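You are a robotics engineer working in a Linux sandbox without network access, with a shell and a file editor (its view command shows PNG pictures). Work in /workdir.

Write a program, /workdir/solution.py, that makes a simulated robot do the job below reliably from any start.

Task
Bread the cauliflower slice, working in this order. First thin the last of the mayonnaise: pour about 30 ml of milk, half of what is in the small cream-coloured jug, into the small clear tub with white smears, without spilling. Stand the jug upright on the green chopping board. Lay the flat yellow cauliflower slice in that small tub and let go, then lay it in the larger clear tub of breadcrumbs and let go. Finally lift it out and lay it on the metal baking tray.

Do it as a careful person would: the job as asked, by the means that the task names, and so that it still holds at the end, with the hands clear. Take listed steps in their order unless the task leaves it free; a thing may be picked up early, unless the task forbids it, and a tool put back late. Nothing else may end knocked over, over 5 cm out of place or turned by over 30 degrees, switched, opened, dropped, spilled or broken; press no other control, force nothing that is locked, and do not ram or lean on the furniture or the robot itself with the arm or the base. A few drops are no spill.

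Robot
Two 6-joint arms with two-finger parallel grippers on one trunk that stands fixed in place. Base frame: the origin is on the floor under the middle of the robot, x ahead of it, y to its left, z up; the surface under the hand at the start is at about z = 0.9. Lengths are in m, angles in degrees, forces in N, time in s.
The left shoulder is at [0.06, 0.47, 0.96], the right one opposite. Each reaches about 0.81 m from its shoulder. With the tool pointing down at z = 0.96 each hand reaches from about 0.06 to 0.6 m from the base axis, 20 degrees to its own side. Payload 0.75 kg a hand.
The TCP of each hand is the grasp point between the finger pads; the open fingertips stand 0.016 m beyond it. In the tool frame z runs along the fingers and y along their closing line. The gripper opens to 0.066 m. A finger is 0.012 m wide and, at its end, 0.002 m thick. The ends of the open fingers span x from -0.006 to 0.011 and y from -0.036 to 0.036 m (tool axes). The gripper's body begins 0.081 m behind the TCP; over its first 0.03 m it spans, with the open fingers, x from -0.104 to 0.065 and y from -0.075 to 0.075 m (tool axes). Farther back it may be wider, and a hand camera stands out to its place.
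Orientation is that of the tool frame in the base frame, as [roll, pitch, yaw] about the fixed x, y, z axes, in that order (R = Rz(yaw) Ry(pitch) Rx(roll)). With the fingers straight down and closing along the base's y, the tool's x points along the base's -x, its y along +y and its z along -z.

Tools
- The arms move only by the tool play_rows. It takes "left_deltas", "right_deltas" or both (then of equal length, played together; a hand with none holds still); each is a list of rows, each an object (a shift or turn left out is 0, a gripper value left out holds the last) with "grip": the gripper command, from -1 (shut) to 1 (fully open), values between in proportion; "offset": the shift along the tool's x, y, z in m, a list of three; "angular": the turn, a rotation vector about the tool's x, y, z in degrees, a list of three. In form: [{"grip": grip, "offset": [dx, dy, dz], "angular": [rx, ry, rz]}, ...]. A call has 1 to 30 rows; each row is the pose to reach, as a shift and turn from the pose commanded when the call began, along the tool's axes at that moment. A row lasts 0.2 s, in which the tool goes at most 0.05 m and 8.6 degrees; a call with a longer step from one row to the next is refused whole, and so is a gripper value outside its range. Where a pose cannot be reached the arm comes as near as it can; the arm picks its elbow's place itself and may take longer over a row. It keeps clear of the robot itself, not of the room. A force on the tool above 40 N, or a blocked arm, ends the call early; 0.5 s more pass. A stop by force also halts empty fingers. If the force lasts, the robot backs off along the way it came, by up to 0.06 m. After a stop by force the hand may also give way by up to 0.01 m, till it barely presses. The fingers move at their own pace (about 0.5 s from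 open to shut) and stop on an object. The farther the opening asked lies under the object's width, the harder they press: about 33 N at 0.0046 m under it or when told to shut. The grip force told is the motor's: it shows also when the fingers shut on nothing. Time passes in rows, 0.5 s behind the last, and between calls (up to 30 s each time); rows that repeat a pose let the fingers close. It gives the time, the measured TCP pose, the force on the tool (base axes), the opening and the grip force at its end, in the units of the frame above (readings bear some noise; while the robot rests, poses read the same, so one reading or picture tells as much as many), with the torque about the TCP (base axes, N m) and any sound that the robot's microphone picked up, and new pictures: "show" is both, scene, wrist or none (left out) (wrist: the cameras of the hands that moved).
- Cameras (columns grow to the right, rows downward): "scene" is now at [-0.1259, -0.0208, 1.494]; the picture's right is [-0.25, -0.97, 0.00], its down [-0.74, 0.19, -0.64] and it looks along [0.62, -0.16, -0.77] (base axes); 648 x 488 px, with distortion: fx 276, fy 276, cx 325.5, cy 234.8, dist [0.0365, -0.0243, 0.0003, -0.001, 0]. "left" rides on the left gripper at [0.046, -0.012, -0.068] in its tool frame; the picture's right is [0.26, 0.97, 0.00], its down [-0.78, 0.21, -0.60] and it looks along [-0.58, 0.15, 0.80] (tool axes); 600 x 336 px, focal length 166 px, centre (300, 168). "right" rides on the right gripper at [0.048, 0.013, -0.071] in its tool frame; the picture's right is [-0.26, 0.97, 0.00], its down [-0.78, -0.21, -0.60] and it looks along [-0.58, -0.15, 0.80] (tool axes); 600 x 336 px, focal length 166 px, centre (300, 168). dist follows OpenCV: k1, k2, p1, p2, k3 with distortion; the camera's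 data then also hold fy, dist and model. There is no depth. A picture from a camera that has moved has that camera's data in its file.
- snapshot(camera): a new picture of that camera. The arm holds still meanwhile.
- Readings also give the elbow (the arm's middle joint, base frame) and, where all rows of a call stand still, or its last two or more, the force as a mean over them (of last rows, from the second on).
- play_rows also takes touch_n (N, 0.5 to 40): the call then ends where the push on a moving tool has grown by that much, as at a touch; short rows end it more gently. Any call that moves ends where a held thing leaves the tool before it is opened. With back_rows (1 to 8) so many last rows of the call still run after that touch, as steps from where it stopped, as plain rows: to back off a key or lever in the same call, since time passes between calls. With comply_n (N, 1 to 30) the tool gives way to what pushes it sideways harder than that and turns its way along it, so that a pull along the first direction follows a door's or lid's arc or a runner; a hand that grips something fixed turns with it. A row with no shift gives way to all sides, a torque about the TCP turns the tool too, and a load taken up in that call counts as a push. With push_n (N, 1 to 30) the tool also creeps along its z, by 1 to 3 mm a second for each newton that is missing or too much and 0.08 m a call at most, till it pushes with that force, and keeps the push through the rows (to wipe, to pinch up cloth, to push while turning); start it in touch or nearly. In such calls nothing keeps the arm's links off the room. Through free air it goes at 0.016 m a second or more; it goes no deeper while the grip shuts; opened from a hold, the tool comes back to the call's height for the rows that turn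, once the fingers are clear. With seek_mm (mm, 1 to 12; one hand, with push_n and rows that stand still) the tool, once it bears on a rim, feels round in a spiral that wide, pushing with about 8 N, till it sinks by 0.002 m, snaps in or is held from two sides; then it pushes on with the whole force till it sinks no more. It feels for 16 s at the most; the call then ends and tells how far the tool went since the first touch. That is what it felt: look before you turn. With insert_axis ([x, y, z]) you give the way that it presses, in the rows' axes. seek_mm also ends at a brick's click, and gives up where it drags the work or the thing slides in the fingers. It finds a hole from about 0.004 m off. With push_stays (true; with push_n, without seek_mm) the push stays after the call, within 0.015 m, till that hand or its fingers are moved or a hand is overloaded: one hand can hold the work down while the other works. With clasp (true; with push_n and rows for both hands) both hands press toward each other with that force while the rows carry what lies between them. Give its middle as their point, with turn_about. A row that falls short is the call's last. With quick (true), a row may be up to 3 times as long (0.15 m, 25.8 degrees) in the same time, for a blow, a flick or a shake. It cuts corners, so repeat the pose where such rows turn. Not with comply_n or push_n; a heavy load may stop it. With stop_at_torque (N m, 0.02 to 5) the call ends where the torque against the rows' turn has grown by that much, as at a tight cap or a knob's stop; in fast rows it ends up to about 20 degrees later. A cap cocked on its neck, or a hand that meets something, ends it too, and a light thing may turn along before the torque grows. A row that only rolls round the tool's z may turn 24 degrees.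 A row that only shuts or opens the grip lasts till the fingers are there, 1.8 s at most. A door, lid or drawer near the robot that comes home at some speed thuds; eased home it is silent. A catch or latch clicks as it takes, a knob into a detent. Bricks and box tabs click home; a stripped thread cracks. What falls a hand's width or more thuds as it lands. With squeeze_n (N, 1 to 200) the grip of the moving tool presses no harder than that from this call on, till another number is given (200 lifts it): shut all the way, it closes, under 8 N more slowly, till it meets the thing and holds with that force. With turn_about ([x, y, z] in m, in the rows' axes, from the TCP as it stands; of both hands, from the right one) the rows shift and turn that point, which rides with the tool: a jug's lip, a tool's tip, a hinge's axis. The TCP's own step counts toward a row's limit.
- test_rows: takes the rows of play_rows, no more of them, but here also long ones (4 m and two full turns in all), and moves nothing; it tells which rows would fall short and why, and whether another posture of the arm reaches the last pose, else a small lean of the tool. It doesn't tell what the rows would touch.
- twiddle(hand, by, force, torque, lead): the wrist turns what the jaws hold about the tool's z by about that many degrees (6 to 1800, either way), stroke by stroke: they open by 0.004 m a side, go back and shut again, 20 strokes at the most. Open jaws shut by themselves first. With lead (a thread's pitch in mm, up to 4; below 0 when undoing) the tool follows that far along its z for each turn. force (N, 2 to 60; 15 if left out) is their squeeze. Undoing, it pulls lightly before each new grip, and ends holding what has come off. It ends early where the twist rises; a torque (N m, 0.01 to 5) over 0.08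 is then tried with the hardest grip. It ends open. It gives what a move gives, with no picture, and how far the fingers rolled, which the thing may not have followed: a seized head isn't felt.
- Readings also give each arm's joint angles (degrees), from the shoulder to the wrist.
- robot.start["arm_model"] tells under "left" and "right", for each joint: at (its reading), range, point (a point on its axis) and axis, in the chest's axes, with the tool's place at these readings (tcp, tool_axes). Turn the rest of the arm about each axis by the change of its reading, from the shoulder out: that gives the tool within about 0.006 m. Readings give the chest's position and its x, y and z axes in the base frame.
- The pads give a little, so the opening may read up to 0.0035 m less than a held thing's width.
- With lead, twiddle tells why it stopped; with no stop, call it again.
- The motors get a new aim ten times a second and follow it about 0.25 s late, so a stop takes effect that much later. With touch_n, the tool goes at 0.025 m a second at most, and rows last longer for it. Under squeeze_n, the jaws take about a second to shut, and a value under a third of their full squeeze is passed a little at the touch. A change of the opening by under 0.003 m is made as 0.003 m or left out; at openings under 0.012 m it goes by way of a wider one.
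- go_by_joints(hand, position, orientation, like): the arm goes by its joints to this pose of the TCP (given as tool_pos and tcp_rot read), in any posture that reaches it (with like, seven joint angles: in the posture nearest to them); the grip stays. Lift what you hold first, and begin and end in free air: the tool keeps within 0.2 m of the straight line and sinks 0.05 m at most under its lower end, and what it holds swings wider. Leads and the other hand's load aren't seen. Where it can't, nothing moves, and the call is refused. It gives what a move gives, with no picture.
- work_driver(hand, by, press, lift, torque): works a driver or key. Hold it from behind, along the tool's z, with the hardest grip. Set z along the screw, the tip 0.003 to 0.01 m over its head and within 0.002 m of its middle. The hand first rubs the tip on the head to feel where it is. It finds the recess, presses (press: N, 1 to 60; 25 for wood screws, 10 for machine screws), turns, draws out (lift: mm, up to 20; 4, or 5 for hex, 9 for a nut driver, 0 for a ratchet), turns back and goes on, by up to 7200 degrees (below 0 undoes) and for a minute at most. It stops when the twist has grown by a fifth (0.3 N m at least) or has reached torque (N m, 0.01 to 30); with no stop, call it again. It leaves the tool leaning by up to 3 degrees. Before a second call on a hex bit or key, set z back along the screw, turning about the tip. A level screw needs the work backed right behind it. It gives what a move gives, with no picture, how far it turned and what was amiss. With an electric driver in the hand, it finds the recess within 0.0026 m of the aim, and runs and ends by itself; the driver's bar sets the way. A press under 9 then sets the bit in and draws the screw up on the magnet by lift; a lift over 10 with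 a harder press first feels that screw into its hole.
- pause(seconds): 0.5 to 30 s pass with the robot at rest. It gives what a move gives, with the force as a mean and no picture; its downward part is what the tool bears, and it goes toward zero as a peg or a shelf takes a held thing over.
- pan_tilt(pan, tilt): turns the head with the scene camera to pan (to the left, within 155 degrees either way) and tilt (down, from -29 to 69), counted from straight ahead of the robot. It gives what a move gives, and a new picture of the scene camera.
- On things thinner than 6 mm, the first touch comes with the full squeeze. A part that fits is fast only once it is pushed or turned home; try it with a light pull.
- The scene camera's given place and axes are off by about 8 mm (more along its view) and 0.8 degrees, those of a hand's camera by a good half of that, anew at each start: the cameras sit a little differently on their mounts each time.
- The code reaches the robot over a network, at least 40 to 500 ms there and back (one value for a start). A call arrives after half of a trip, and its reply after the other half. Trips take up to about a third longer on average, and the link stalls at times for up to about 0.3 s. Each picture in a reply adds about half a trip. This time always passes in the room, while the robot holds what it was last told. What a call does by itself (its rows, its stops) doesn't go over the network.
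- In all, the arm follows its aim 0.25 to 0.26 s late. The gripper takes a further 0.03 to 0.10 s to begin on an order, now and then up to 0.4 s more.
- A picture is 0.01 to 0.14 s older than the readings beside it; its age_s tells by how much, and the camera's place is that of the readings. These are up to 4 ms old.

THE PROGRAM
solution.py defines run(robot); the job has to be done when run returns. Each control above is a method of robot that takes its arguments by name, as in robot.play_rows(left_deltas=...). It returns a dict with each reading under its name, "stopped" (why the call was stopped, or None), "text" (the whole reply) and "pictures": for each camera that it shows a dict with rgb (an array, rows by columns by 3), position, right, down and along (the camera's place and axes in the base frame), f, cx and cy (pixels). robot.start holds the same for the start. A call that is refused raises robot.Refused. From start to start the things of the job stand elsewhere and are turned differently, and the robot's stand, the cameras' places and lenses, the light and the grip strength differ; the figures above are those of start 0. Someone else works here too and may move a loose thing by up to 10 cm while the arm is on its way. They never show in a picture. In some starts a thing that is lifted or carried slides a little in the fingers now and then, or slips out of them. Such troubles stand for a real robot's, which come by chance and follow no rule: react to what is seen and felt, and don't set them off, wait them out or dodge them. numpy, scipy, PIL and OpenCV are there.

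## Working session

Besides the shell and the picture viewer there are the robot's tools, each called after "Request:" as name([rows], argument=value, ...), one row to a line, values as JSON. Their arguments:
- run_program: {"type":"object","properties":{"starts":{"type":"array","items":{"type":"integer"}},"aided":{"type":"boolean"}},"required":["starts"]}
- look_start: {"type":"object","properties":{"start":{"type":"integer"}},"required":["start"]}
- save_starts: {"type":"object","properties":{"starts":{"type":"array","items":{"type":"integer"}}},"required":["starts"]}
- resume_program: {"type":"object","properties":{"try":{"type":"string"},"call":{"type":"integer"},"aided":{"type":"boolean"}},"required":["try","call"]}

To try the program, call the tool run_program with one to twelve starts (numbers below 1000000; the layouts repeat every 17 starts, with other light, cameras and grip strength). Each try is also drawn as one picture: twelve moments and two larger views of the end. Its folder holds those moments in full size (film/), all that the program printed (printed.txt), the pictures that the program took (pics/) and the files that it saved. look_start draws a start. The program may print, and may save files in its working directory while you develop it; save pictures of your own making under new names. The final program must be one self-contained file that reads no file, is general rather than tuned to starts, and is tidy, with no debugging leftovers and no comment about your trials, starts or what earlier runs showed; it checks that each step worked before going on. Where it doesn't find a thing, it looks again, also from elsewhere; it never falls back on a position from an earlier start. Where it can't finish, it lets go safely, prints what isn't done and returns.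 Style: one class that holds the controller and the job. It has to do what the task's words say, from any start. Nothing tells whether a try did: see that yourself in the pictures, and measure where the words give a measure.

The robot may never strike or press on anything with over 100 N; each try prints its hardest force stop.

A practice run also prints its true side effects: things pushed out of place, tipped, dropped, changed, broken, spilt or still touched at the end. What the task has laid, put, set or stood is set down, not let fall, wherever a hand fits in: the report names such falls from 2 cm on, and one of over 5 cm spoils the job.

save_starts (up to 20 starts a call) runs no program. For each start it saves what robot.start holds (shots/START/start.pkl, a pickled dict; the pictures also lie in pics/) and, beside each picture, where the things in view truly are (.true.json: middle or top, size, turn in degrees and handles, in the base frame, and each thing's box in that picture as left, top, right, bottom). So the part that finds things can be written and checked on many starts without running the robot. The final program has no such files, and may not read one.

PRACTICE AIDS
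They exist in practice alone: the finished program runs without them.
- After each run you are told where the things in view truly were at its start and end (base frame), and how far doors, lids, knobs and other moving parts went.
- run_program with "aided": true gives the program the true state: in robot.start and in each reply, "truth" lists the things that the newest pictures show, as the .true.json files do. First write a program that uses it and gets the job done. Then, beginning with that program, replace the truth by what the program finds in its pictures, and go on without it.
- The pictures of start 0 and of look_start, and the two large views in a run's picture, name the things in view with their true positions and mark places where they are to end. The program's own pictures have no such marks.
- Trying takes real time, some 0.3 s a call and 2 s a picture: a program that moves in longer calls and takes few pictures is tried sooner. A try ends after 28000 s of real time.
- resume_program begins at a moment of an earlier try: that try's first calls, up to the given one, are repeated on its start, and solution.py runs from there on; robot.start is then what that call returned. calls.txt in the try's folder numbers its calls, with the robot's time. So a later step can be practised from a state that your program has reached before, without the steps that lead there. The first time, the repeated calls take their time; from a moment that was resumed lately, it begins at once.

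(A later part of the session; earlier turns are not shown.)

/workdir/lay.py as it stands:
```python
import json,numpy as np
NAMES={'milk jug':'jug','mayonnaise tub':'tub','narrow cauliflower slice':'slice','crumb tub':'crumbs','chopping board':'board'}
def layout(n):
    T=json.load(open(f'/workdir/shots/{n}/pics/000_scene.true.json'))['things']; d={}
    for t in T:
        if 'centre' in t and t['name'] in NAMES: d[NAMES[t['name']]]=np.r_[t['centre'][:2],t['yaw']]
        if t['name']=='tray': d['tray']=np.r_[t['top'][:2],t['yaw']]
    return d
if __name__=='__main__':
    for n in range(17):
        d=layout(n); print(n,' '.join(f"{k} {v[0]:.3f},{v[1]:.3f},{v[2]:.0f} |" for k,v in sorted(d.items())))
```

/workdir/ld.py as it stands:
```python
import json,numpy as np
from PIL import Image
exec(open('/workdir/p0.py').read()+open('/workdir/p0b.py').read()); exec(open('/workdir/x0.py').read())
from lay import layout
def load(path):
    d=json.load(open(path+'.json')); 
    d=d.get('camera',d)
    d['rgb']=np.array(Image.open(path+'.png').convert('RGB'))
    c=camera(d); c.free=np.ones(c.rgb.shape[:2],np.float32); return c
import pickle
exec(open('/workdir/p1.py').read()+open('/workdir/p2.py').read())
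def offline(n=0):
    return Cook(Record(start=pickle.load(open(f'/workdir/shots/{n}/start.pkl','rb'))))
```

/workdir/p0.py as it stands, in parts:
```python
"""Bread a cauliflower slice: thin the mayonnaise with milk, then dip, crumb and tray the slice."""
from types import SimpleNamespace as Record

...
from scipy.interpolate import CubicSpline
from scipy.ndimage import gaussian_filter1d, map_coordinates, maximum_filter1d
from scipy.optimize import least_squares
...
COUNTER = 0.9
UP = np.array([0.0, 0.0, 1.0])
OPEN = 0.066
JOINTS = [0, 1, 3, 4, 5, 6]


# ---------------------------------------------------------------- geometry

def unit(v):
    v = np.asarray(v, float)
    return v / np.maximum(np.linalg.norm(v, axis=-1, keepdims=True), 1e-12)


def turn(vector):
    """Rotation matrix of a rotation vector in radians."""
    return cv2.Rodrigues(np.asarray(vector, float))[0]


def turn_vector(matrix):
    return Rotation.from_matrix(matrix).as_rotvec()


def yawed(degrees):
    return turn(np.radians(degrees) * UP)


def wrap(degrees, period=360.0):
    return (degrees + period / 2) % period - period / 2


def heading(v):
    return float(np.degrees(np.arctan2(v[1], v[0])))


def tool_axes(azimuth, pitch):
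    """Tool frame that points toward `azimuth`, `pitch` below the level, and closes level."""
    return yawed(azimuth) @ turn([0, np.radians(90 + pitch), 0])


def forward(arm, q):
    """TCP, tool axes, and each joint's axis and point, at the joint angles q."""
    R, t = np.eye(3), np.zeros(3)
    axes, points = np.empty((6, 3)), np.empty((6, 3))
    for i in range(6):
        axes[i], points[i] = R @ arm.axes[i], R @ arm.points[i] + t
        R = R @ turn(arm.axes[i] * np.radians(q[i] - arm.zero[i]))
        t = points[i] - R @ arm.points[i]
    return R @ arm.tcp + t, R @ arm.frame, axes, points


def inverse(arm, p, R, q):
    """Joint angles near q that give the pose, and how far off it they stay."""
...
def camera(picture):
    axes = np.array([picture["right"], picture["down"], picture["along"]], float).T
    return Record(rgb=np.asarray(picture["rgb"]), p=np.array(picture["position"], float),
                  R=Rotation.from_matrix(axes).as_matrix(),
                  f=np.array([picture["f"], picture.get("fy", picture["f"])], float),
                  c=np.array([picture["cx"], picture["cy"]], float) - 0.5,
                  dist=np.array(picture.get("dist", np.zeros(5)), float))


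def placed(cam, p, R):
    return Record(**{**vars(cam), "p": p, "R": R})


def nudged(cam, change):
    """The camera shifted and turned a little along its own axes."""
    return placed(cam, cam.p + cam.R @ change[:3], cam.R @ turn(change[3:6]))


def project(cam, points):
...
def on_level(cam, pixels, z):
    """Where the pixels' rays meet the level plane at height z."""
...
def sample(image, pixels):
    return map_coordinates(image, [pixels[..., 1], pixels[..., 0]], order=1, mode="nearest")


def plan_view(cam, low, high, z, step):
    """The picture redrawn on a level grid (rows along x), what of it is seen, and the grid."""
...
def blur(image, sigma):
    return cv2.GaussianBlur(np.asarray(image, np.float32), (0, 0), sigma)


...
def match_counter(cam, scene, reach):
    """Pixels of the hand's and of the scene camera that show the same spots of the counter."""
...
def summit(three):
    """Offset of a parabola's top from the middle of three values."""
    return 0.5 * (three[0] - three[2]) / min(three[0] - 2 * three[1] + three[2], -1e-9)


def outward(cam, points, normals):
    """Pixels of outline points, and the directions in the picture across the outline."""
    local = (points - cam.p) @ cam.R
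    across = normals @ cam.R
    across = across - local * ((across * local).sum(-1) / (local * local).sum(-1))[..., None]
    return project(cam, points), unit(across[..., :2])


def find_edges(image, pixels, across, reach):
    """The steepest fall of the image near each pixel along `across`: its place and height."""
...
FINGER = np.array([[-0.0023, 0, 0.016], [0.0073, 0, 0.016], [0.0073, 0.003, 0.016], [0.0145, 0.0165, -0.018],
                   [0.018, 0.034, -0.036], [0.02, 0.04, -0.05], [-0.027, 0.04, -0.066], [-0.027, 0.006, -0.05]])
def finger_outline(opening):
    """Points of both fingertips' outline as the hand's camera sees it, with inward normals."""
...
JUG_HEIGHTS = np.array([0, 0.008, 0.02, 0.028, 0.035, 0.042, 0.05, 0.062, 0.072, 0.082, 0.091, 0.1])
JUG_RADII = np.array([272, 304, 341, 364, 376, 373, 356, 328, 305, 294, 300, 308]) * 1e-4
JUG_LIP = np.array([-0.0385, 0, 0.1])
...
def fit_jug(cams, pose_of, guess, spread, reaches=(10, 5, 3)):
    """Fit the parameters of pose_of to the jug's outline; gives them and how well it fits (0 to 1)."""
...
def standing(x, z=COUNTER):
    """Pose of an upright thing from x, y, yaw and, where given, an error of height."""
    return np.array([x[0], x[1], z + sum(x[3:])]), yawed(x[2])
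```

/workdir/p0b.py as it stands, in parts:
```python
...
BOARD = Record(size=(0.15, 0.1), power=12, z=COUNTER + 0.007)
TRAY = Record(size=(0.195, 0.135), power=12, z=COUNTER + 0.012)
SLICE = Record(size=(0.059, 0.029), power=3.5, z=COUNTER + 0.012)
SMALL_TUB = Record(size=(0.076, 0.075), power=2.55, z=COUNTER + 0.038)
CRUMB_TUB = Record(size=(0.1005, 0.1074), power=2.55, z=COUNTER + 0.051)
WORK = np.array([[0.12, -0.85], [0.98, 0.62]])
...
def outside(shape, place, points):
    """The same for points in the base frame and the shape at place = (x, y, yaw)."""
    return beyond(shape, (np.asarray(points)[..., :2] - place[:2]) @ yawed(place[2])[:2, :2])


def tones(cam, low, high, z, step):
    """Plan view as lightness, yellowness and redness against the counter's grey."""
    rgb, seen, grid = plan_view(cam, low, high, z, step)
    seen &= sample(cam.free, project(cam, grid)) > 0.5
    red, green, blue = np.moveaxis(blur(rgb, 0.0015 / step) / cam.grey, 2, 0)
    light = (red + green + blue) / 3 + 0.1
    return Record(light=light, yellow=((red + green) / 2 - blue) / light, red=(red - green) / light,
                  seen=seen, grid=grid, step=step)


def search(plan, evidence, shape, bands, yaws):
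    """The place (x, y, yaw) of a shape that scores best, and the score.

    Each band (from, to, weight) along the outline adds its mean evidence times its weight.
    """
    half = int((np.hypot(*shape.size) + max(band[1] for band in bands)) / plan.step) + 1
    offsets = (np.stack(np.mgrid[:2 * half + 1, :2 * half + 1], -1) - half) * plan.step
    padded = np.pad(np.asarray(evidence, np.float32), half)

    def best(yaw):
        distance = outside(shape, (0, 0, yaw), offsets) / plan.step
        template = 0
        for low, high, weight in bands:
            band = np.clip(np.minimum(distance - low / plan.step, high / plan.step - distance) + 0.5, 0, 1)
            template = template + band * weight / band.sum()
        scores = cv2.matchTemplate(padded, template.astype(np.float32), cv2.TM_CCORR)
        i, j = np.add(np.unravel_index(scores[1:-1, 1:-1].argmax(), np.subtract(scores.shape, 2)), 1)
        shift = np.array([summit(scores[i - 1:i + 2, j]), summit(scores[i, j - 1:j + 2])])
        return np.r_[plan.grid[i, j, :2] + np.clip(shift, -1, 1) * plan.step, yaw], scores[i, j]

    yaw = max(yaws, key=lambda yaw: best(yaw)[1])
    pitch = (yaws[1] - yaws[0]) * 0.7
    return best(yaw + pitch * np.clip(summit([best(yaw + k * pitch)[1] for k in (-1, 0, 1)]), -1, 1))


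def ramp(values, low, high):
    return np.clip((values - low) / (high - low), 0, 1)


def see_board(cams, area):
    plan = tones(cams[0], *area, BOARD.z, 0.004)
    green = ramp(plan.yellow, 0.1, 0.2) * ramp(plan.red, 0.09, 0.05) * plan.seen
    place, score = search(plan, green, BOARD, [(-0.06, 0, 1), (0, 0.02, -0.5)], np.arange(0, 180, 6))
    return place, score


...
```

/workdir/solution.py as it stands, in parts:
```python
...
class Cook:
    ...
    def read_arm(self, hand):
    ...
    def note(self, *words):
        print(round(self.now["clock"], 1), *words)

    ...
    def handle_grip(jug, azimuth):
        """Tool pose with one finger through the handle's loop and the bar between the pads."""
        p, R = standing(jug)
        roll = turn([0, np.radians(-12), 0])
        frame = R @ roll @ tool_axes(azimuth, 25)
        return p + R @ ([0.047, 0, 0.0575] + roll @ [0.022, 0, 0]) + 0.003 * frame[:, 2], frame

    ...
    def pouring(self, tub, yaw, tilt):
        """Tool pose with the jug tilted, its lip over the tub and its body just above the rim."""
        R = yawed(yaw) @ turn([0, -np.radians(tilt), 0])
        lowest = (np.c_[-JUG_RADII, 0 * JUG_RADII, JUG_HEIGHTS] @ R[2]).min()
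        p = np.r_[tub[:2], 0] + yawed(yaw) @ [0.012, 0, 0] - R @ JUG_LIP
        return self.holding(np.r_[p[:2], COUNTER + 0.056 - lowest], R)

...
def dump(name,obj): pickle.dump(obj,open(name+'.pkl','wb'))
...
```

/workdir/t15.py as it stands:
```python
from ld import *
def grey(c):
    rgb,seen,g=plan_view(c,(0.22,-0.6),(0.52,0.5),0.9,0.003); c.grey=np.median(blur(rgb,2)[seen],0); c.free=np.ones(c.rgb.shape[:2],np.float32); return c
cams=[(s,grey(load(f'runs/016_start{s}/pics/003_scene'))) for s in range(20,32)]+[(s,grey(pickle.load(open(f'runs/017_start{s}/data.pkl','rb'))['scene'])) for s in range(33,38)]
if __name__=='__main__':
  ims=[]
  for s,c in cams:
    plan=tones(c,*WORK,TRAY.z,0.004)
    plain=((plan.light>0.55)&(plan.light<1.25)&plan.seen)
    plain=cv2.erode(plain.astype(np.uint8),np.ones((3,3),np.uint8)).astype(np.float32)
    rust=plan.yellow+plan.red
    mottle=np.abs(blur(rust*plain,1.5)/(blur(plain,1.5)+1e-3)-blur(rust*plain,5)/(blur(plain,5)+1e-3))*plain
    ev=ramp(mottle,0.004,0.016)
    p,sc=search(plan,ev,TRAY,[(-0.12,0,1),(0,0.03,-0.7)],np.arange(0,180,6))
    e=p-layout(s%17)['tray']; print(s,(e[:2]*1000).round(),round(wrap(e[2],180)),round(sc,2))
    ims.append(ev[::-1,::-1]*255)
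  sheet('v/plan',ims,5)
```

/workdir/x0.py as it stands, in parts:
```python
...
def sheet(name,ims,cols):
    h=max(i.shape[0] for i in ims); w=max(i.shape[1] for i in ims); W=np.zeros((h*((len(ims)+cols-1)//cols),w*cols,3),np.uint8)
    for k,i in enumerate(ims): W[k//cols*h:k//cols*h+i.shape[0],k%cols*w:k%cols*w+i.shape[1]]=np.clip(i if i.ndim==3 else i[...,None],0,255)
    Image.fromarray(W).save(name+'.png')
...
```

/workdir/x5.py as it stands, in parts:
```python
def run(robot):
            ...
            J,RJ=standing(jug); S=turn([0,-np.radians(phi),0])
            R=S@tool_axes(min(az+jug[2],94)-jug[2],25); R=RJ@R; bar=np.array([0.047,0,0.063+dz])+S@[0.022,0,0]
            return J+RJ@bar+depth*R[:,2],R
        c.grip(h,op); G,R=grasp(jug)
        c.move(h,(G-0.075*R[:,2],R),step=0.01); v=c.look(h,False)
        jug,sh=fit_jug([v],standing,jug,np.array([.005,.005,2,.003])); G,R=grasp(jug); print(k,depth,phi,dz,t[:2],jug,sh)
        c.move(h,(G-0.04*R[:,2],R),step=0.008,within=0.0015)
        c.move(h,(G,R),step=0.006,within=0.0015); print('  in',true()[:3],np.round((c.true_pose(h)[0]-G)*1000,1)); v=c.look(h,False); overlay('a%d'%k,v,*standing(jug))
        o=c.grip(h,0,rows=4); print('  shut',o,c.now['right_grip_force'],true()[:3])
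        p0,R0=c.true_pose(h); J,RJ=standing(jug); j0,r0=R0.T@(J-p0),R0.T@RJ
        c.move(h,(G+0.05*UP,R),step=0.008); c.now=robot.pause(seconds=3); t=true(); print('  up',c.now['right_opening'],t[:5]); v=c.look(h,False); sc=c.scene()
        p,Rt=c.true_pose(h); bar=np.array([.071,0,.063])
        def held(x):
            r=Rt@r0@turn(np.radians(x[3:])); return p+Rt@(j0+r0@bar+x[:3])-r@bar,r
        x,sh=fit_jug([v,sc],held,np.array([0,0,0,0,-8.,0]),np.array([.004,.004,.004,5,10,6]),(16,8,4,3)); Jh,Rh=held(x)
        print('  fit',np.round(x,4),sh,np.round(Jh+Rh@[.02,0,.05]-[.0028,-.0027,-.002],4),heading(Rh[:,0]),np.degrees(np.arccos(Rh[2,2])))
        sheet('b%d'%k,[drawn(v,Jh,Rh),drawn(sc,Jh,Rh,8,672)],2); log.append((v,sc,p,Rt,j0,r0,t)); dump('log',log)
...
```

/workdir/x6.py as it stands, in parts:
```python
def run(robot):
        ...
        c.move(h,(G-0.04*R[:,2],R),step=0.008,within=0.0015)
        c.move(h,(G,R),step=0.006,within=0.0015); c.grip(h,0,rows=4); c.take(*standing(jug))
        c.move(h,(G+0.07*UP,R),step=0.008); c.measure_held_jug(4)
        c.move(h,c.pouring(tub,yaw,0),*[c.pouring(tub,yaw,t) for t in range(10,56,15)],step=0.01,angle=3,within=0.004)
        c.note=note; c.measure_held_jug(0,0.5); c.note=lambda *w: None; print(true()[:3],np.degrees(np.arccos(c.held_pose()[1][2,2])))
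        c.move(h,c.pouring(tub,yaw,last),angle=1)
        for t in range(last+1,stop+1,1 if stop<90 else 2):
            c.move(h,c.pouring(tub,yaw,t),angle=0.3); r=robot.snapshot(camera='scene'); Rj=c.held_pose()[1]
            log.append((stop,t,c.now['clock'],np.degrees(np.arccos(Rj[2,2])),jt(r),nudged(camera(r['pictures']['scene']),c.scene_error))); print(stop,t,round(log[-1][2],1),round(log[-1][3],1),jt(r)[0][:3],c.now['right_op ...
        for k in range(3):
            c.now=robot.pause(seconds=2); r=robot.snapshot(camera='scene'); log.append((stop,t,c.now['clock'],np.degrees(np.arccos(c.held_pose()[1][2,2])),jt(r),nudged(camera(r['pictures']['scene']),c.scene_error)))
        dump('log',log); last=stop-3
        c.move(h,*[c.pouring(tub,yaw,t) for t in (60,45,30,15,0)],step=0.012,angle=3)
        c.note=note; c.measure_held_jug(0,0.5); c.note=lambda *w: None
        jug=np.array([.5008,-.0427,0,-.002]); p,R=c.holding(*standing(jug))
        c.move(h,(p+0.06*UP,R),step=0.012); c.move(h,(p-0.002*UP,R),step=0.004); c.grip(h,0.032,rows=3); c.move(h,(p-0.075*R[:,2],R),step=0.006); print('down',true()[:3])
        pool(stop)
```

View /workdir/v/m.png

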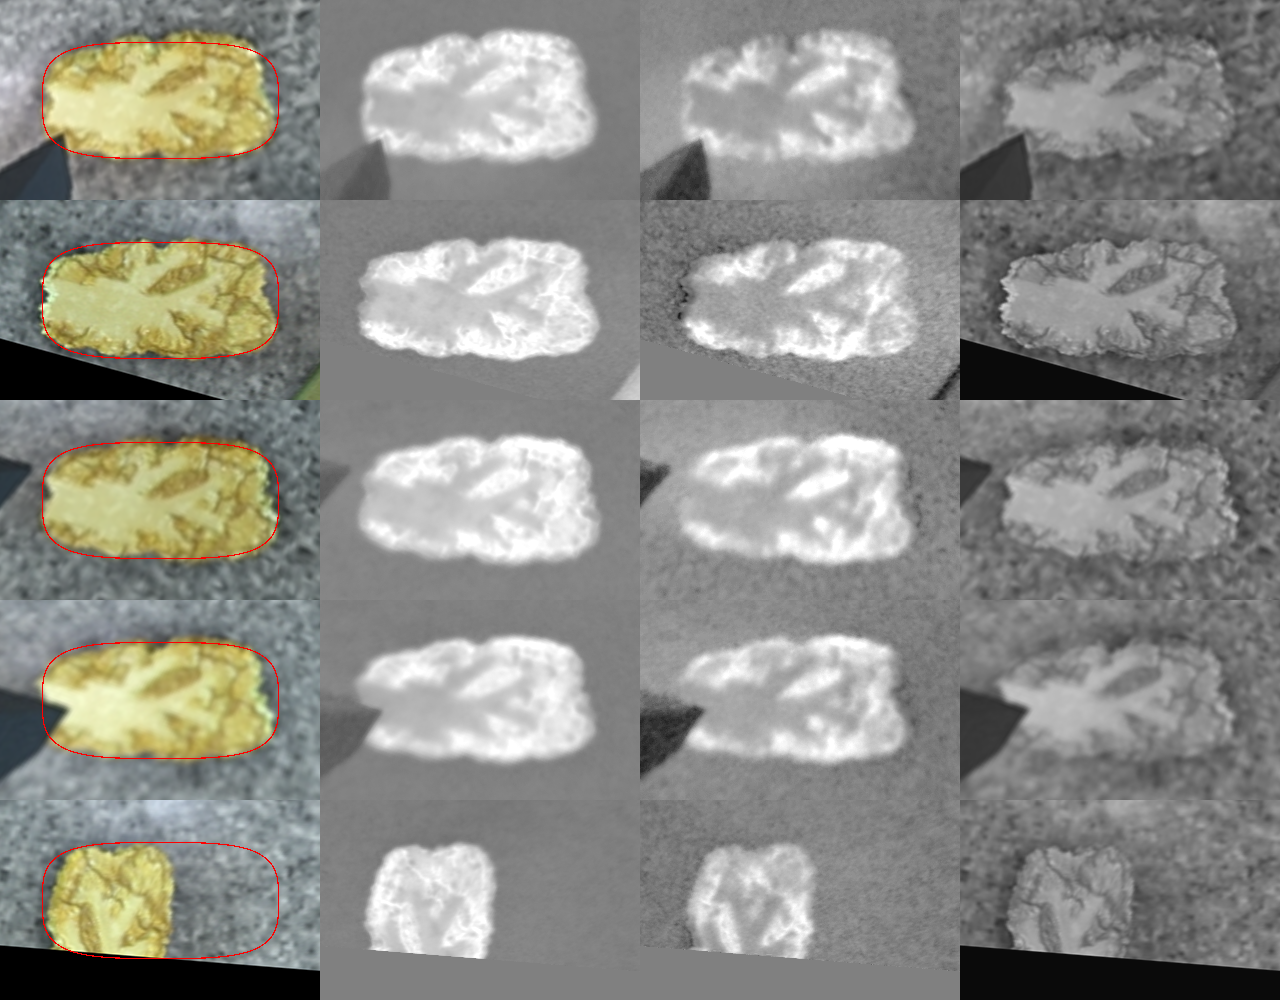

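```bash
cd /workdir && python - <<'E'
s=open('p0b.py').read()
s=s[:s.index('def see_board')]+'''def around(place, radius):
    return np.array([place[:2] - radius, place[:2] + radius])


def see_board(cams, area):
    plan = tones(cams[0], area, BOARD.z, 0.004)
    green = ramp(plan.yellow, 0.1, 0.2) * ramp(plan.red, 0.09, 0.05)
    green = np.where(plan.seen & (plan.light > 0.55), green, 0.4)
    return search(plan, green, BOARD, [(-0.06, 0, 1), (0, 0.02, -0.8)], 10)


def see_tray(cams, area):
    plan = tones(cams[0], area, TRAY.z, 0.004)
    plain = (plan.light > 0.5) & (plan.light < 1.15) & plan.seen
    brown = np.where(plain, blur(plan.yellow + plan.red, 0.8), 1)
    stains = ramp(brown - minimum_filter(blur(brown, 1.2), 15), 0.07, 0.11) * (brown < 0.45)
    return search(plan, grey_closing(stains, 11), TRAY, [(-0.12, 0, 1), (0, 0.03, -0.5)], 10)


def see_slice(cams, area, z=SLICE.z):
    plan = tones(cams[0], area, z, 0.001 if np.ptp(area, axis=0).max() < 0.3 else 0.003)
    fried = ramp(maximum_filter(blur(plan.red, 0.003 / plan.step), int(0.03 / plan.step)), 0.03, 0.07)
    yellow = np.where(plan.seen, ramp(plan.yellow, 0.12, 0.28) * fried, 0.4)
    return search(plan, yellow, SLICE, [(-0.02, 0, 1), (0, 0.012, -1)], 12)


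def see_tub(cams, area, shape):
    """A clear tub shows by its rim: a pale, bluish ridge."""
    ridges, views = 0, 0
    for cam in cams:
        plan = tones(cam, area, shape.z, 0.002)
        glint = np.log(plan.light) - 2 * plan.yellow
        clear = minimum_filter(plan.seen & (plan.light > 0.5) & (plan.yellow < 0.2), 7)
        ridges = ridges + np.clip((glint - blur(glint, 4)) / 0.06, -1, 1) * clear
        views = views + clear
    return search(plan, ridges / np.maximum(views, 1), shape,
                  [(-0.008, -0.002, 0.6), (0.001, 0.007, -0.3), (-0.017, -0.011, -0.3)], 12)


def see_jug(cams, area):
    """Try the jug's outline on the brightest plain patches."""
    plan = tones(cams[0], area, BELLY.z, 0.003)
    cream = ramp(grey_opening(plan.light, 7), 1.25, 1.55) * (plan.yellow < 0.25) * plan.seen
    fits = []
    for _ in range(3):
        patch = search(plan, cream, BELLY, [(-0.03, 0, 1), (0.004, 0.02, -0.6)], 30)[0]
        cream = cream * (outside(BELLY, patch, plan.grid) > 0.02)
        fits += [fit_jug(cams, standing, np.r_[patch[:2], yaw], np.array([0.015, 0.015, 35]))
                 for yaw in (0, 90, 180, -90)]
        if max(fit[1] for fit in fits) > 0.65:
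            break
    return max(fits, key=lambda fit: fit[1])
'''
s=s.replace("def tones(cam, low, high, z, step)","def tones(cam, area, z, step)").replace("plan_view(cam, low, high, z, step)","plan_view(cam, *area, z, step)")
s=s.replace("def search(plan, evidence, shape, bands, yaws)","def search(plan, evidence, shape, bands, pitch)").replace("    yaw = max(yaws, key=lambda yaw: best(yaw)[1])\n    pitch = (yaws[1] - yaws[0]) * 0.7\n    return best(yaw + pitch * np.clip(summit([best(yaw + k * pitch)[1] for k in (-1, 0, 1)]), -1, 1))",
"    yaw = max(np.arange(0, 180, pitch), key=lambda yaw: best(yaw)[1])\n    for span in (0.6 * pitch, 0.25 * pitch):\n        yaw += span * np.clip(summit([best(yaw + k * span)[1] for k in (-1, 0, 1)]), -1, 1)\n    return best(yaw)")
s=s.replace("SLICE = Record(size=(0.059, 0.029), power=3.5,","BELLY = Record(size=(0.042, 0.035), power=2, z=COUNTER + 0.04)\nSLICE = Record(size=(0.057, 0.029), power=4,")
open('p0b.py','w').write(s)
s=open('p0.py').read()
s=s.replace("from scipy.ndimage import gaussian_filter1d, map_coordinates, maximum_filter1d","from scipy.ndimage import (gaussian_filter1d, grey_closing, grey_opening, map_coordinates, maximum_filter,\n                           maximum_filter1d, minimum_filter)")
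open('p0.py','w').write(s)
E
cat > t12.py <<'E'
from t15 import *
import time
for s,c in cams:
    L=layout(s%17); L['jug']=L['jug']-[.02,0,0]
    if 'board' not in L: L['board']=np.array([.488,.159,2])
    out=f'{s}'; t=time.time(); off=None
    for k,f,per,shape in (('tub',lambda c:see_tub([c],WORK,SMALL_TUB),90,SMALL_TUB),('board',lambda c:see_board([c],WORK),180,BOARD),('tray',lambda c:see_tray([c],WORK),180,TRAY),('slice',lambda c:see_slice([c],WORK),180,SLICE),('crumbs',lambda c:see_tub([c],WORK,CRUMB_TUB),180,CRUMB_TUB),('jug',lambda c:see_jug([c],WORK),360,BELLY)):
        p,sc=f(c)
        c2=Record(**vars(c)); px=np.stack(np.meshgrid(np.arange(648.),np.arange(488.)),-1)
        hide=outside(shape,p,on_level(c,px,shape.z))<(0.015 if k!='jug' else .06); c2.rgb=c.rgb.copy(); c2.rgb[hide]=c.grey
        sc2=f(c2)[1]
        e=(p-L[k]); off=e.copy() if off is None else off; e[:2]-=off[:2]; out+=f' | {k} {e[0]*1000:3.0f} {e[1]*1000:3.0f} {wrap(e[2],per):3.0f} s {sc:.2f}/{sc2:.2f}'
    print(out,round(time.time()-t,1))
E
python t12.py
```

```text
20 | tub   0   0   0 s 0.94/0.39 | board  -5   2  -0 s 0.94/0.24 | tray  -0  -1  -0 s 0.77/0.44 | slice  -2   2   2 s 0.84/0.70 | crumbs  -1   2   2 s 0.78/0.32 | jug   1   2   0 s 0.91/0.58 9.1
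21 | tub   0   0  -2 s 0.62/0.35 | board  10  -6  -1 s 0.88/0.24 | tray  -6  -5  -2 s 0.76/0.33 | slice   3  -1   3 s 0.82/0.72 | crumbs  -4   9  -3 s 0.64/0.26 | jug   5  -4 -178 s 0.88/0.58 10.9
22 | tub   0   0  -3 s 0.79/0.41 | board  -8 -10   1 s 0.92/0.23 | tray  -6  -2   1 s 0.72/0.40 | slice  -1  -1   6 s 0.78/0.68 | crumbs   3   3   1 s 0.79/0.30 | jug  -2  -1 -174 s 0.88/0.58 12.0
23 | tub   0   0  -1 s 0.83/0.35 | board  -8  -8   1 s 0.88/0.23 | tray -16   1   1 s 0.72/0.48 | slice  -1  -2   3 s 0.85/0.70 | crumbs   2   4  -1 s 0.77/0.27 | jug  -2   0 179 s 0.83/0.54 10.9
24 | tub   0   0  -3 s 0.83/0.36 | board  10  -2  -2 s 0.88/0.24 | tray  -9  -7  -1 s 0.76/0.37 | slice   2   3   3 s 0.74/0.70 | crumbs  -7   6  -2 s 0.77/0.26 | jug   5  -4 -175 s 0.89/0.64 10.1
25 | tub   0   0  -3 s 0.69/0.41 | board  -7   4   1 s 0.88/0.24 | tray   0  -9   1 s 0.76/0.34 | slice  -4   4   5 s 0.74/0.66 | crumbs   1  -6   3 s 0.39/0.28 | jug   3   3 -179 s 0.89/0.61 10.6
26 | tub   0   0  -2 s 0.73/0.35 | board  -7  -3   0 s 0.82/0.24 | tray   0  -9   0 s 0.80/0.42 | slice  -3   2   1 s 0.84/0.70 | crumbs   1  -0   2 s 0.76/0.29 | jug   2   1 -179 s 0.88/0.57 8.4
27 | tub   0   0   1 s 0.84/0.35 | board  -0   2  -0 s 0.80/0.26 | tray   1 -11  -1 s 0.81/0.37 | slice  -3   3   5 s 0.72/0.68 | crumbs  -3  -2  -2 s 0.64/0.29 | jug   6  -0 -176 s 0.87/0.61 10.0
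28 | tub   0   0   3 s 0.73/0.38 | board  -7   2   0 s 0.89/0.24 | tray   2  -8   1 s 0.78/0.45 | slice  -6   4   0 s 0.80/0.72 | crumbs   1  -5   3 s 0.56/0.27 | jug   2   3 177 s 0.88/0.58 7.6
29 | tub   0   0  -1 s 0.52/0.34 | board  -8  11  -0 s 0.87/0.24 | tray   3 -11   1 s 0.78/0.40 | slice  -3   7   8 s 0.71/0.60 | crumbs  -4  -4  -2 s 0.45/0.26 | jug   6   4 -175 s 0.81/0.61 6.4
30 | tub   0   0  -1 s 0.60/0.37 | board  -3   7  -1 s 0.93/0.25 | tray   1 -11   1 s 0.78/0.41 | slice  -1   6   2 s 0.71/0.65 | crumbs  -4  -5  -2 s 0.52/0.32 | jug   6   3 180 s 0.84/0.61 6.1
31 | tub   0   0   2 s 0.65/0.34 | board  -6   9   1 s 0.77/0.25 | tray   4  -7   2 s 0.78/0.29 | slice  -7   6  -3 s 0.77/0.64 | crumbs  -2  -4  -2 s 0.44/0.29 | jug   5   6   0 s 0.84/0.59 6.4
33 | tub   0   0  -0 s 0.77/0.31 | board   3   2  -1 s 0.91/0.24 | tray  -2 -10  -1 s 0.78/0.31 | slice   0   4   3 s 0.72/0.71 | crumbs  -5   0   1 s 0.59/0.28 | jug   5  -0 -176 s 0.91/0.61 5.7
34 | tub   0   0   2 s 0.72/0.33 | board  -6   6   0 s 0.86/0.25 | tray  -0  -3   1 s 0.80/0.37 | slice  -6   5   3 s 0.76/0.70 | crumbs   1  -2   4 s 0.58/0.25 | jug   3   4 -172 s 0.87/0.58 6.2
35 | tub   0   0  -3 s 0.77/0.34 | board   2  -3  -1 s 0.92/0.24 | tray  -5  -6  -0 s 0.78/0.33 | slice  -2   2  -4 s 0.74/0.66 | crumbs  -4   3  -2 s 0.64/0.26 | jug   4  -1 -174 s 0.87/0.62 5.3
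36 | tub   0   0   3 s 0.72/0.34 | board   4   3  -1 s 0.87/0.25 | tray  -5  -8   0 s 0.78/0.36 | slice   0   4  -4 s 0.75/0.71 | crumbs  -3   1   0 s 0.74/0.29 | jug   6   1 -178 s 0.87/0.62 5.6
37 | tub   0   0  -1 s 0.91/0.38 | board  -4  -1  -0 s 0.94/0.24 | tray   0  -4   1 s 0.79/0.48 | slice  -2   0   1 s 0.84/0.68 | crumbs  -0   2   1 s 0.79/0.32 | jug   2   1   0 s 0.88/0.56 6.9
```

```bash
cd /workdir && cat > t19.py <<'E'
from t15 import *
ims=[]
for s,c in cams[:6]:
    plan=tones(c,WORK,SLICE.z,0.003)
    fried = ramp(maximum_filter(blur(plan.red, 0.003 / plan.step), int(0.03 / plan.step)), 0.03, 0.07)
    yellow = np.where(plan.seen, ramp(plan.yellow, 0.12, 0.28) * fried, 0.4)
    y2=yellow*ramp(maximum_filter(plan.light,5),1.0,1.25)*ramp(plan.red/np.maximum(plan.yellow,.05),0.9,0.6)
    for y in (yellow,y2):
        p,sc=search(plan, y, SLICE, [(-0.02, 0, 1), (0, 0.012, -1)], 12)
        p2,sc2=search(plan, y*(outside(SLICE,p,plan.grid)>.02), SLICE, [(-0.02, 0, 1), (0, 0.012, -1)], 12); print(s,round(sc,2),p2.round(2),round(sc2,2),end=' | ')
    print()
    ims+=[yellow[::-1,::-1]*255,y2[::-1,::-1]*255]
sheet('v/m',ims[:8],4)
E
python t19.py
```

```text
20 0.84 [  0.85  -0.24 157.5 ] 0.7 | 20 0.84 [ 0.88 -0.23 87.75] 0.17 | 
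21 0.82 [  0.86  -0.25 155.3 ] 0.72 | 21 0.82 [  0.85  -0.25 139.57] 0.14 | 
22 0.78 [  0.91  -0.33 152.77] 0.68 | 22 0.83 [  0.91  -0.33 130.54] 0.13 | 
23 0.85 [  0.84  -0.39 147.32] 0.7 | 23 0.85 [  0.85  -0.39 139.41] 0.12 | 
24 0.74 [  0.91  -0.36 148.82] 0.7 | 24 0.79 [  0.92  -0.36 136.2 ] 0.11 | 
25 0.74 [  0.94  -0.3  150.87] 0.66 | 25 0.8 [ 0.95 -0.33 84.01] 0.13 | 
```

View /workdir/v/m.png

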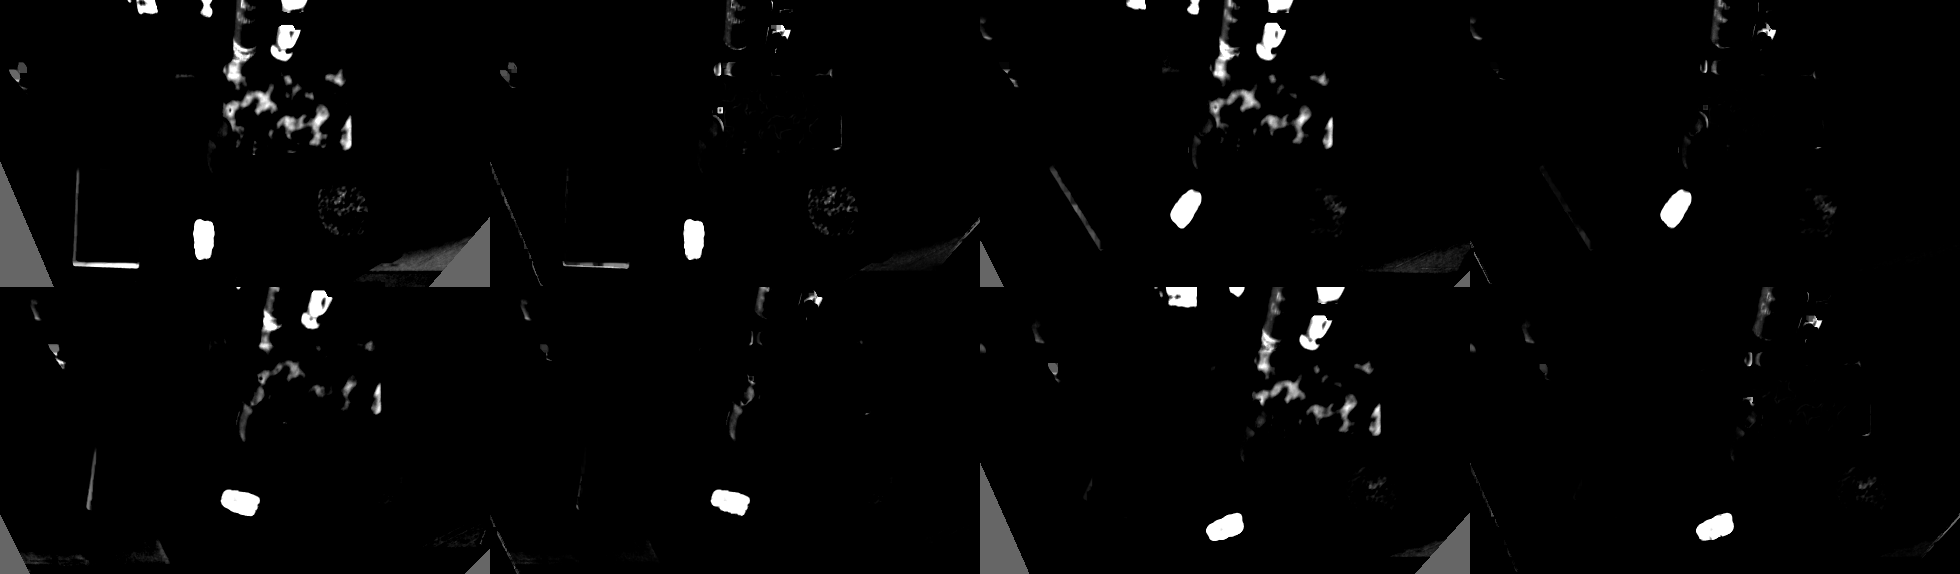

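```bash
cd /workdir && cp p1.py p1_old.py && cp p2.py p2_old.py && python - <<'E'
s=open('p0b.py').read()
a=s.index('def see_slice'); b=s.index('def see_jug')
s=s[:a]+'''def see_slice(cams, area, z=SLICE.z):
    plan = tones(cams[0], area, z, 0.001 if np.ptp(area, axis=0).max() < 0.25 else 0.003)
    near = int(0.015 / plan.step)
    golden = ramp(maximum_filter(blur(plan.red, near / 5), 2 * near), 0.03, 0.07)
    golden *= ramp(maximum_filter(plan.light, near), 0.8, 1.1) * ramp(plan.red - 0.6 * plan.yellow, 0.08, 0)
    yellow = np.where(plan.seen, ramp(plan.yellow, 0.12, 0.28) * golden, 0.4)
    return search(plan, yellow, SLICE, [(-0.02, 0, 1), (0, 0.012, -1)], 12)


def see_rim(cams, area, shape=SMALL_TUB):
    """A clear tub shows by its rim: a pale, bluish ridge."""
    ridges, views = 0, 0
    for cam in cams:
        plan = tones(cam, area, shape.z, 0.002)
        glint = np.log(plan.light) - 2 * plan.yellow
        clear = minimum_filter(plan.seen & (plan.light > 0.5) & (plan.yellow < 0.2), 7)
        ridges = ridges + np.clip((glint - blur(glint, 4)) / 0.06, -1, 1) * clear
        views = views + clear
    return search(plan, ridges / np.maximum(views, 1), shape,
                  [(-0.008, -0.002, 0.6), (0.001, 0.007, -0.3), (-0.017, -0.011, -0.3)], 12)


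def see_crumbs(cams, area):
    """The large tub: a bright, grainy heap with a rim over it."""
    plan = tones(cams[0], area, CRUMBS.z, 0.003)
    bright = grey_closing(plan.light, 5)
    grainy = ramp(bright, 1.25, 1.5) * ramp(maximum_filter(bright - plan.light, 7), 0.04, 0.12)
    heap, score = search(plan, grainy * plan.seen, CRUMBS, [(-0.05, 0, 1), (0.005, 0.025, -1)], 30)
    place, rim = see_rim(cams, around(heap, 0.15), CRUMB_TUB)
    return (place, max(score, 0) / 2 + rim) if np.linalg.norm(place[:2] - heap[:2]) < 0.03 else (place, rim)


'''+s[b:]+'''

FINDERS = {"jug": (see_jug, 0.68), "small tub": (see_rim, 0.45), "crumb tub": (see_crumbs, 0.5),
           "board": (see_board, 0.55), "tray": (see_tray, 0.55), "slice": (see_slice, 0.55)}
'''
s=s.replace("WORK = ","CRUMBS = Record(size=(0.077, 0.08), power=2.55, z=COUNTER + 0.007)\nWORK = ")
open('p0b.py','w').write(s)
E
cat > t12.py <<'E'
from t15 import *
import time,sys
SH={'small tub':(SMALL_TUB,'tub',90),'board':(BOARD,'board',180),'tray':(TRAY,'tray',180),'slice':(SLICE,'slice',180),'crumb tub':(CRUMB_TUB,'crumbs',180)}
for s,c in cams:
    L=layout(s%17)
    if 'board' not in L: L['board']=np.array([.488,.159,2])
    out=f'{s}'; t=time.time(); off=None
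    for name in ('small tub','slice','crumb tub'):
        shape,k,per=SH[name]; f=lambda c:FINDERS[name][0]([c],WORK)
        p,sc=f(c)
        c2=Record(**vars(c)); px=np.stack(np.meshgrid(np.arange(648.),np.arange(488.)),-1)
        hide=(outside(shape,p,on_level(c,px,shape.z))<0.015)|(outside(shape,p,on_level(c,px,.9))<0.0); c2.rgb=c.rgb.copy(); c2.rgb[hide]=c.grey
        sc2=f(c2)[1]
        e=(p-L[k]); off=e.copy() if off is None else off; e[:2]-=off[:2]; out+=f' | {k} {e[0]*1000:3.0f} {e[1]*1000:3.0f} {wrap(e[2],per):3.0f} s {sc:.2f}/{sc2:.2f}'
    print(out,round(time.time()-t,1))
E
python t12.py
```

```text
20 | tub   0   0   0 s 0.94/0.39 | slice  -2   2   2 s 0.84/0.26 | crumbs  -1   2   2 s 1.13/0.51 3.4
21 | tub   0   0  -2 s 0.62/0.35 | slice   3  -1   3 s 0.82/0.22 | crumbs  -4   9  -3 s 1.05/0.32 3.0
22 | tub   0   0  -3 s 0.79/0.41 | slice  -1  -1   4 s 0.80/0.24 | crumbs   3   3   1 s 1.15/0.19 3.0
23 | tub   0   0  -1 s 0.83/0.35 | slice  -1  -2   3 s 0.85/0.21 | crumbs   2   4  -1 s 1.12/0.28 3.0
24 | tub   0   0  -3 s 0.83/0.36 | slice   2   2   2 s 0.74/0.20 | crumbs  -7   6  -2 s 1.17/0.20 2.9
25 | tub   0   0  -3 s 0.69/0.41 | slice  -5   4   3 s 0.75/0.25 | crumbs   1  -6   3 s 0.76/0.18 3.2
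26 | tub   0   0  -2 s 0.73/0.35 | slice  -3   2   1 s 0.84/0.23 | crumbs   1  -0   2 s 1.10/0.44 3.1
27 | tub   0   0   1 s 0.84/0.35 | slice  -3   3   5 s 0.72/0.24 | crumbs  -3  -2  -2 s 0.93/0.51 3.1
28 | tub   0   0   3 s 0.73/0.38 | slice  -6   4   0 s 0.80/0.21 | crumbs   1  -5   3 s 0.94/0.19 3.2
29 | tub   0   0  -1 s 0.52/0.34 | slice  -3   7   8 s 0.72/0.24 | crumbs  -4  -4  -1 s 0.78/0.26 3.4
30 | tub   0   0  -1 s 0.60/0.37 | slice  -2   6   2 s 0.72/0.21 | crumbs  -4  -5  -2 s 0.85/0.18 3.1
31 | tub   0   0   2 s 0.65/0.34 | slice  -7   6  -3 s 0.77/0.22 | crumbs  -2  -4  -4 s 0.77/0.36 3.5
33 | tub   0   0  -0 s 0.77/0.31 | slice   0   4   3 s 0.72/0.21 | crumbs  -5   1   1 s 0.85/0.28 3.3
34 | tub   0   0   2 s 0.72/0.33 | slice  -4   4  -2 s 0.77/0.24 | crumbs   1  -2   4 s 0.91/0.18 3.4
35 | tub   0   0  -3 s 0.77/0.34 | slice  -1   1  -3 s 0.75/0.22 | crumbs  -4   3  -2 s 1.00/0.34 3.2
36 | tub   0   0   3 s 0.72/0.34 | slice   2   3   3 s 0.76/0.23 | crumbs  -3   1   0 s 1.12/0.15 3.9
37 | tub   0   0  -1 s 0.91/0.38 | slice  -2   0   1 s 0.84/0.23 | crumbs  -0   2   1 s 1.14/0.16 3.9
```

```bash
cd /workdir && sed -i 's/"crumb tub": (see_crumbs, 0.5)/"crumb tub": (see_crumbs, 0.6)/' p0b.py && cat > p1.py <<'E'


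class Cook:
    """The controller and the job. The right arm does the work; the left one keeps out of the way."""

    def __init__(self, robot):
        self.robot = robot
        self.now = robot.start
        self.arm = read_arm(robot.start, "right")
        self.shoulder = self.arm.points[1]
        self.aim = self.joints()
        self.way = np.zeros(6)          # the direction in which each joint moved last
        self.drag = np.zeros((2, 6))    # lag that was learnt, for either direction
        self.error = np.zeros(18)       # joint offsets, arm's foot, fingers, hand camera
        self.scene_error = np.zeros(6)
        self.map = self.mount = self.hand_grey = None
        self.views, self.fingers = [], []
        self.places = {}
        self.holds = self.held = None   # the name of the held thing, its pose in the tool's frame
        self.first_drop = None

    # ------------------------------------------------------------ the arm

    def read_pose(self):
        return (np.array(self.now["right_tool_pos"]),
                Rotation.from_euler("xyz", self.now["right_tcp_rot"], degrees=True).as_matrix())

    def joints(self):
        """The joint angles as read, made finer by the reading of the tool's pose."""
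        return inverse(self.arm, *self.read_pose(), np.array(self.now["right_joint angles"])[JOINTS])[0]

    def pose(self, q=None, error=None):
        """Where the tool truly is."""
        error = self.error if error is None else error
        p, R = forward(self.arm, (self.joints() if q is None else q) + error[:6])[:2]
        return p + error[6:9] + R @ error[9:12], R

    def solve(self, p, R, q):
        """Joint readings near q at which the tool truly has this pose, or None."""
        q, miss = inverse(self.arm, p - self.error[6:9] - R @ self.error[9:12], R, q + self.error[:6])
        q = q - self.error[:6]
        inside = np.all(np.abs(q - self.arm.limits.mean(1)) < np.ptp(self.arm.limits, axis=1) / 2 - 4)
        return q if miss < 3e-4 and inside and q[2] > 14 else None

    def trace(self, poses, q=None, step=0.02, angle=4.0):
        """Joint path from q straight through the poses, or None where the arm can't follow."""
        path, q = [], self.joints() if q is None else q
        p, R = self.pose(q)
        for goal, frame in poses:
            swing = turn_vector(frame @ R.T)
            count = int(max(np.linalg.norm(goal - p) / step, np.degrees(np.linalg.norm(swing)) / angle)) + 1
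            for share in np.arange(1, count + 1) / count:
                after = self.solve(p + share * (goal - p), turn(share * swing) @ R, q)
                if after is None or np.abs(after - q).max() > 22:
                    return None
                q = after
                path.append(q)
            p, R = goal, frame
        return np.array(path)

    def lag(self, q, way):
        """How far friction and weight keep each joint from its aim when it has moved this way."""
        points = forward(self.arm, q)[3]
        reach = np.linalg.norm((points[5] - points[1])[:2])
        return np.where(way < 0, self.drag[0] + [0.1, 0.1 + 5 * reach, 1.0, 0, 0, 0],
                        self.drag[1] + [-0.1, 1.8 * reach - 0.7, 0.05, 0, 0, 0])

    def play(self, aims):
        """Send aims of the joints as rows; tells whether they ran to their end."""
        steps, last = [], self.aim
        for aim in aims:
            (p0, R0), (p1, R1) = forward(self.arm, last)[:2], forward(self.arm, aim)[:2]
            parts = int(max(np.linalg.norm(p1 - p0) / 0.04,
                            np.degrees(np.linalg.norm(turn_vector(R1 @ R0.T))) / 7.5)) + 1
            steps += [last + (aim - last) * k / parts for k in range(1, parts + 1)]
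            last = aim
        for first in range(0, len(steps), 30):
            p0, R0 = forward(self.arm, self.aim)[:2]
            rows = []
            for self.aim in steps[first:first + 30]:
                p, R = forward(self.arm, self.aim)[:2]
                rows.append({"offset": (R0.T @ (p - p0)).tolist(),
                             "angular": np.degrees(turn_vector(R0.T @ R)).tolist()})
            self.now = self.robot.play_rows(right_deltas=rows)
            stopped = self.now["stopped"]
            if stopped:
                self.note("STOP", stopped, self.now["right_ft_force"], self.now["right_opening"], self.joints().round())
                self.swing(self.joints())
            self.check_hold()
            if stopped:
                return False
        return True

    def follow(self, path, free):
        """Run along a joint path, each joint aimed ahead by its lag, which it learns in free air."""
        last, aims, run = self.joints(), [], np.zeros(6)
        behind = last - self.aim
        for q in path:
            moving = np.abs(q - last) > 0.15
            way = np.where(moving, np.sign(q - last), self.way)
            run = np.where(way == self.way, run, 0) + moving * np.abs(q - last)
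            self.way, last = way, np.where(moving, q, last)
            behind = np.where(moving, self.lag(q, way), behind)
            behind[3:] = 0
            aims.append(q - behind)
        done = self.play(aims)
        if done and free:
            miss = np.clip(self.joints() - path[-1], -0.8, 0.8)
            for j in (1, 2):
                self.drag[int(self.way[j] > 0), j] += 0.5 * miss[j] * (run[j] > 1.5)
        return done

    def move(self, *poses, step=0.02, angle=4.0, within=None, free=True):
        """Go straight through the poses. Friction alone can set off a stop: then go on slowly."""
        for _ in range(3):
            path = self.trace(poses, None, step, angle)
            if path is None:
                raise RuntimeError("a place that the arm needs is out of its reach")
            if self.follow(path, free):
                return self.settle(*poses[-1], within) if within else None
            at = self.pose()[0]
            detours = [np.linalg.norm(at - a[0]) + np.linalg.norm(at - b[0]) - np.linalg.norm(a[0] - b[0])
                       for a, b in zip([self.pose(path[0]), *poses], poses)]
            poses, step, angle = poses[np.argmin(detours):], step / 2, angle / 2
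        raise RuntimeError("the arm is held up")

    def settle(self, p, R, within):
        """Work the tool onto the pose against the joints' friction."""
        for _ in range(6):
            q = self.joints()
            goal = self.solve(p, R, q)
            if goal is None or np.linalg.norm(self.pose(q)[0] - p) < within:
                break
            way = np.where(np.abs(goal - q) > 0.06, np.sign(goal - q), 0)
            aim = np.where(way == self.way, self.aim + goal - q, goal - self.lag(goal, way))
            aim = np.where(way == 0, self.aim, aim)
            aim[[0, 3, 4, 5]] = goal[[0, 3, 4, 5]]
            self.way = np.where(way == 0, self.way, way)
            self.play([aim])
        self.note("settled", _, np.round((self.pose()[0] - p) * 1000, 1))

    def swing(self, q):
        """Go through free air by the joints to the posture q."""
        if q is None:
            raise RuntimeError("a place that the arm needs is out of its reach")
        p, R = forward(self.arm, q)[:2]
        self.now = self.robot.go_by_joints(
            hand="right", position=p.tolist(), like=np.insert(q, 2, 0).tolist(),
            orientation=Rotation.from_matrix(R).as_euler("xyz", degrees=True).tolist())
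        self.aim, self.way = inverse(self.arm, p, R, self.joints())[0], np.zeros(6)

    def bend_wrist(self, sign):
        """High over the counter, bend the wrist to the side that the next work needs."""
        if self.joints()[4] * sign < 0:
            self.rise()
            for bend in (-sign, sign):
                self.swing(np.array([30, -10, 80, -75, 40 * bend, 75.0]))

    def rise(self, height=COUNTER + 0.17):
        """Lift the tool as it is turned, drawing it in where the arm is too short for that."""
        p, R = self.pose()
        inward = unit((self.shoulder - p) * [1, 1, 0])
        for draw in np.arange(0, 0.2, 0.02):
            goal = p + (height - p[2]) * UP + draw * inward
            path = self.trace([(goal, R)])
            if p[2] < height - 0.01 and path is not None and path[-1][2] > 35:
                return self.move((goal, R), step=0.012)

    def grip(self, opening, rows=1, **options):
        row = {"grip": float(np.clip(2 * opening / OPEN - 1, -1, 1))}
        self.now = self.robot.play_rows(right_deltas=[row] * rows, **options)
        return self.now["right_opening"]

    def take(self, name, p, R):
        """Note that the fingers hold this thing, which now has this pose."""
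        at, frame = self.pose()
        self.holds, self.held = name, (frame.T @ (p - at), frame.T @ R)

    def held_pose(self):
        p, R = self.pose()
        return p + R @ self.held[0], R @ self.held[1]

    def holding(self, p, R):
        """The tool's pose that gives the held thing this pose."""
        frame = R @ self.held[1].T
        return p - frame @ self.held[0], frame

    def check_hold(self):
        if self.holds and self.now["right_opening"] < LEAST_OPENING[self.holds]:
            name, self.holds = self.holds, None
            raise RuntimeError(f"the {name} is not in the fingers")

    # ------------------------------------------------------------ cameras and calibration

    def scene(self):
        cam = nudged(camera(self.robot.snapshot(camera="scene")["pictures"]["scene"]), self.scene_error)
        cam.grey = self.map.grey
        return cam

    def look(self, learn=False):
        """A picture of the hand's camera, in its true place. It can also improve the calibration."""
        cam = camera(self.robot.snapshot(camera="right")["pictures"]["right"])
        if self.mount is None:
            p, R = self.read_pose()
            self.mount = placed(cam, R.T @ (cam.p - p), R.T @ cam.R)
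        view = Record(cam=cam, q=self.joints(), opening=self.now["right_opening"])
        if learn:
            self.learn_from(view)
        cam = self.hand_camera(view)
        cam.free, cam.grey = self.beside_fingers(view), self.hand_grey
        return cam

    def learn_from(self, view):
        if len(self.fingers) < 4 and view.opening > OPEN - 0.002:
            self.find_fingers(view)
        for reach in (0.025,) if self.views else (0.06, 0.012):
            view.pairs = match_counter(self.hand_camera(view), nudged(self.map, self.scene_error), reach)
            if view.pairs is None:
                return
            self.calibrate(self.views + [view])
        view.grey = [np.median(sample(blur(layer, 2), view.pairs[0])) for layer in cv2.split(view.cam.rgb)]
        self.views.append(view)
        self.hand_grey = np.median([view.grey for view in self.views], axis=0)

    def hand_camera(self, view, error=None):
        error = self.error if error is None else error
        p, R = self.pose(view.q, error)
        mount = nudged(self.mount, error[12:])
        return placed(view.cam, p + R @ mount.p, R @ mount.R)

    def beside_fingers(self, view):
        """Mask of the picture's part that the fingers don't hide."""
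        mount = nudged(self.mount, self.error[12:])
        free = np.ones(view.cam.rgb.shape[:2], np.uint8)
        for side in (1, -1):
            corners = FINGER.copy()
            corners[:, 1] = side * (corners[:, 1] + view.opening / 2)
            cv2.fillConvexPoly(free, cv2.convexHull(project(mount, corners).astype(np.int32)), 0)
        return cv2.erode(free, np.ones((7, 7), np.uint8)).astype(np.float32)

    def find_fingers(self, view):
        """Measure the fingertips' outline: it tells how the camera sits on the hand."""
        image = np.log(blur(view.cam.rgb.mean(2), 0.6) + 15)
        points, normals = finger_outline(view.opening)
        across = outward(self.mount, points, normals)[1]
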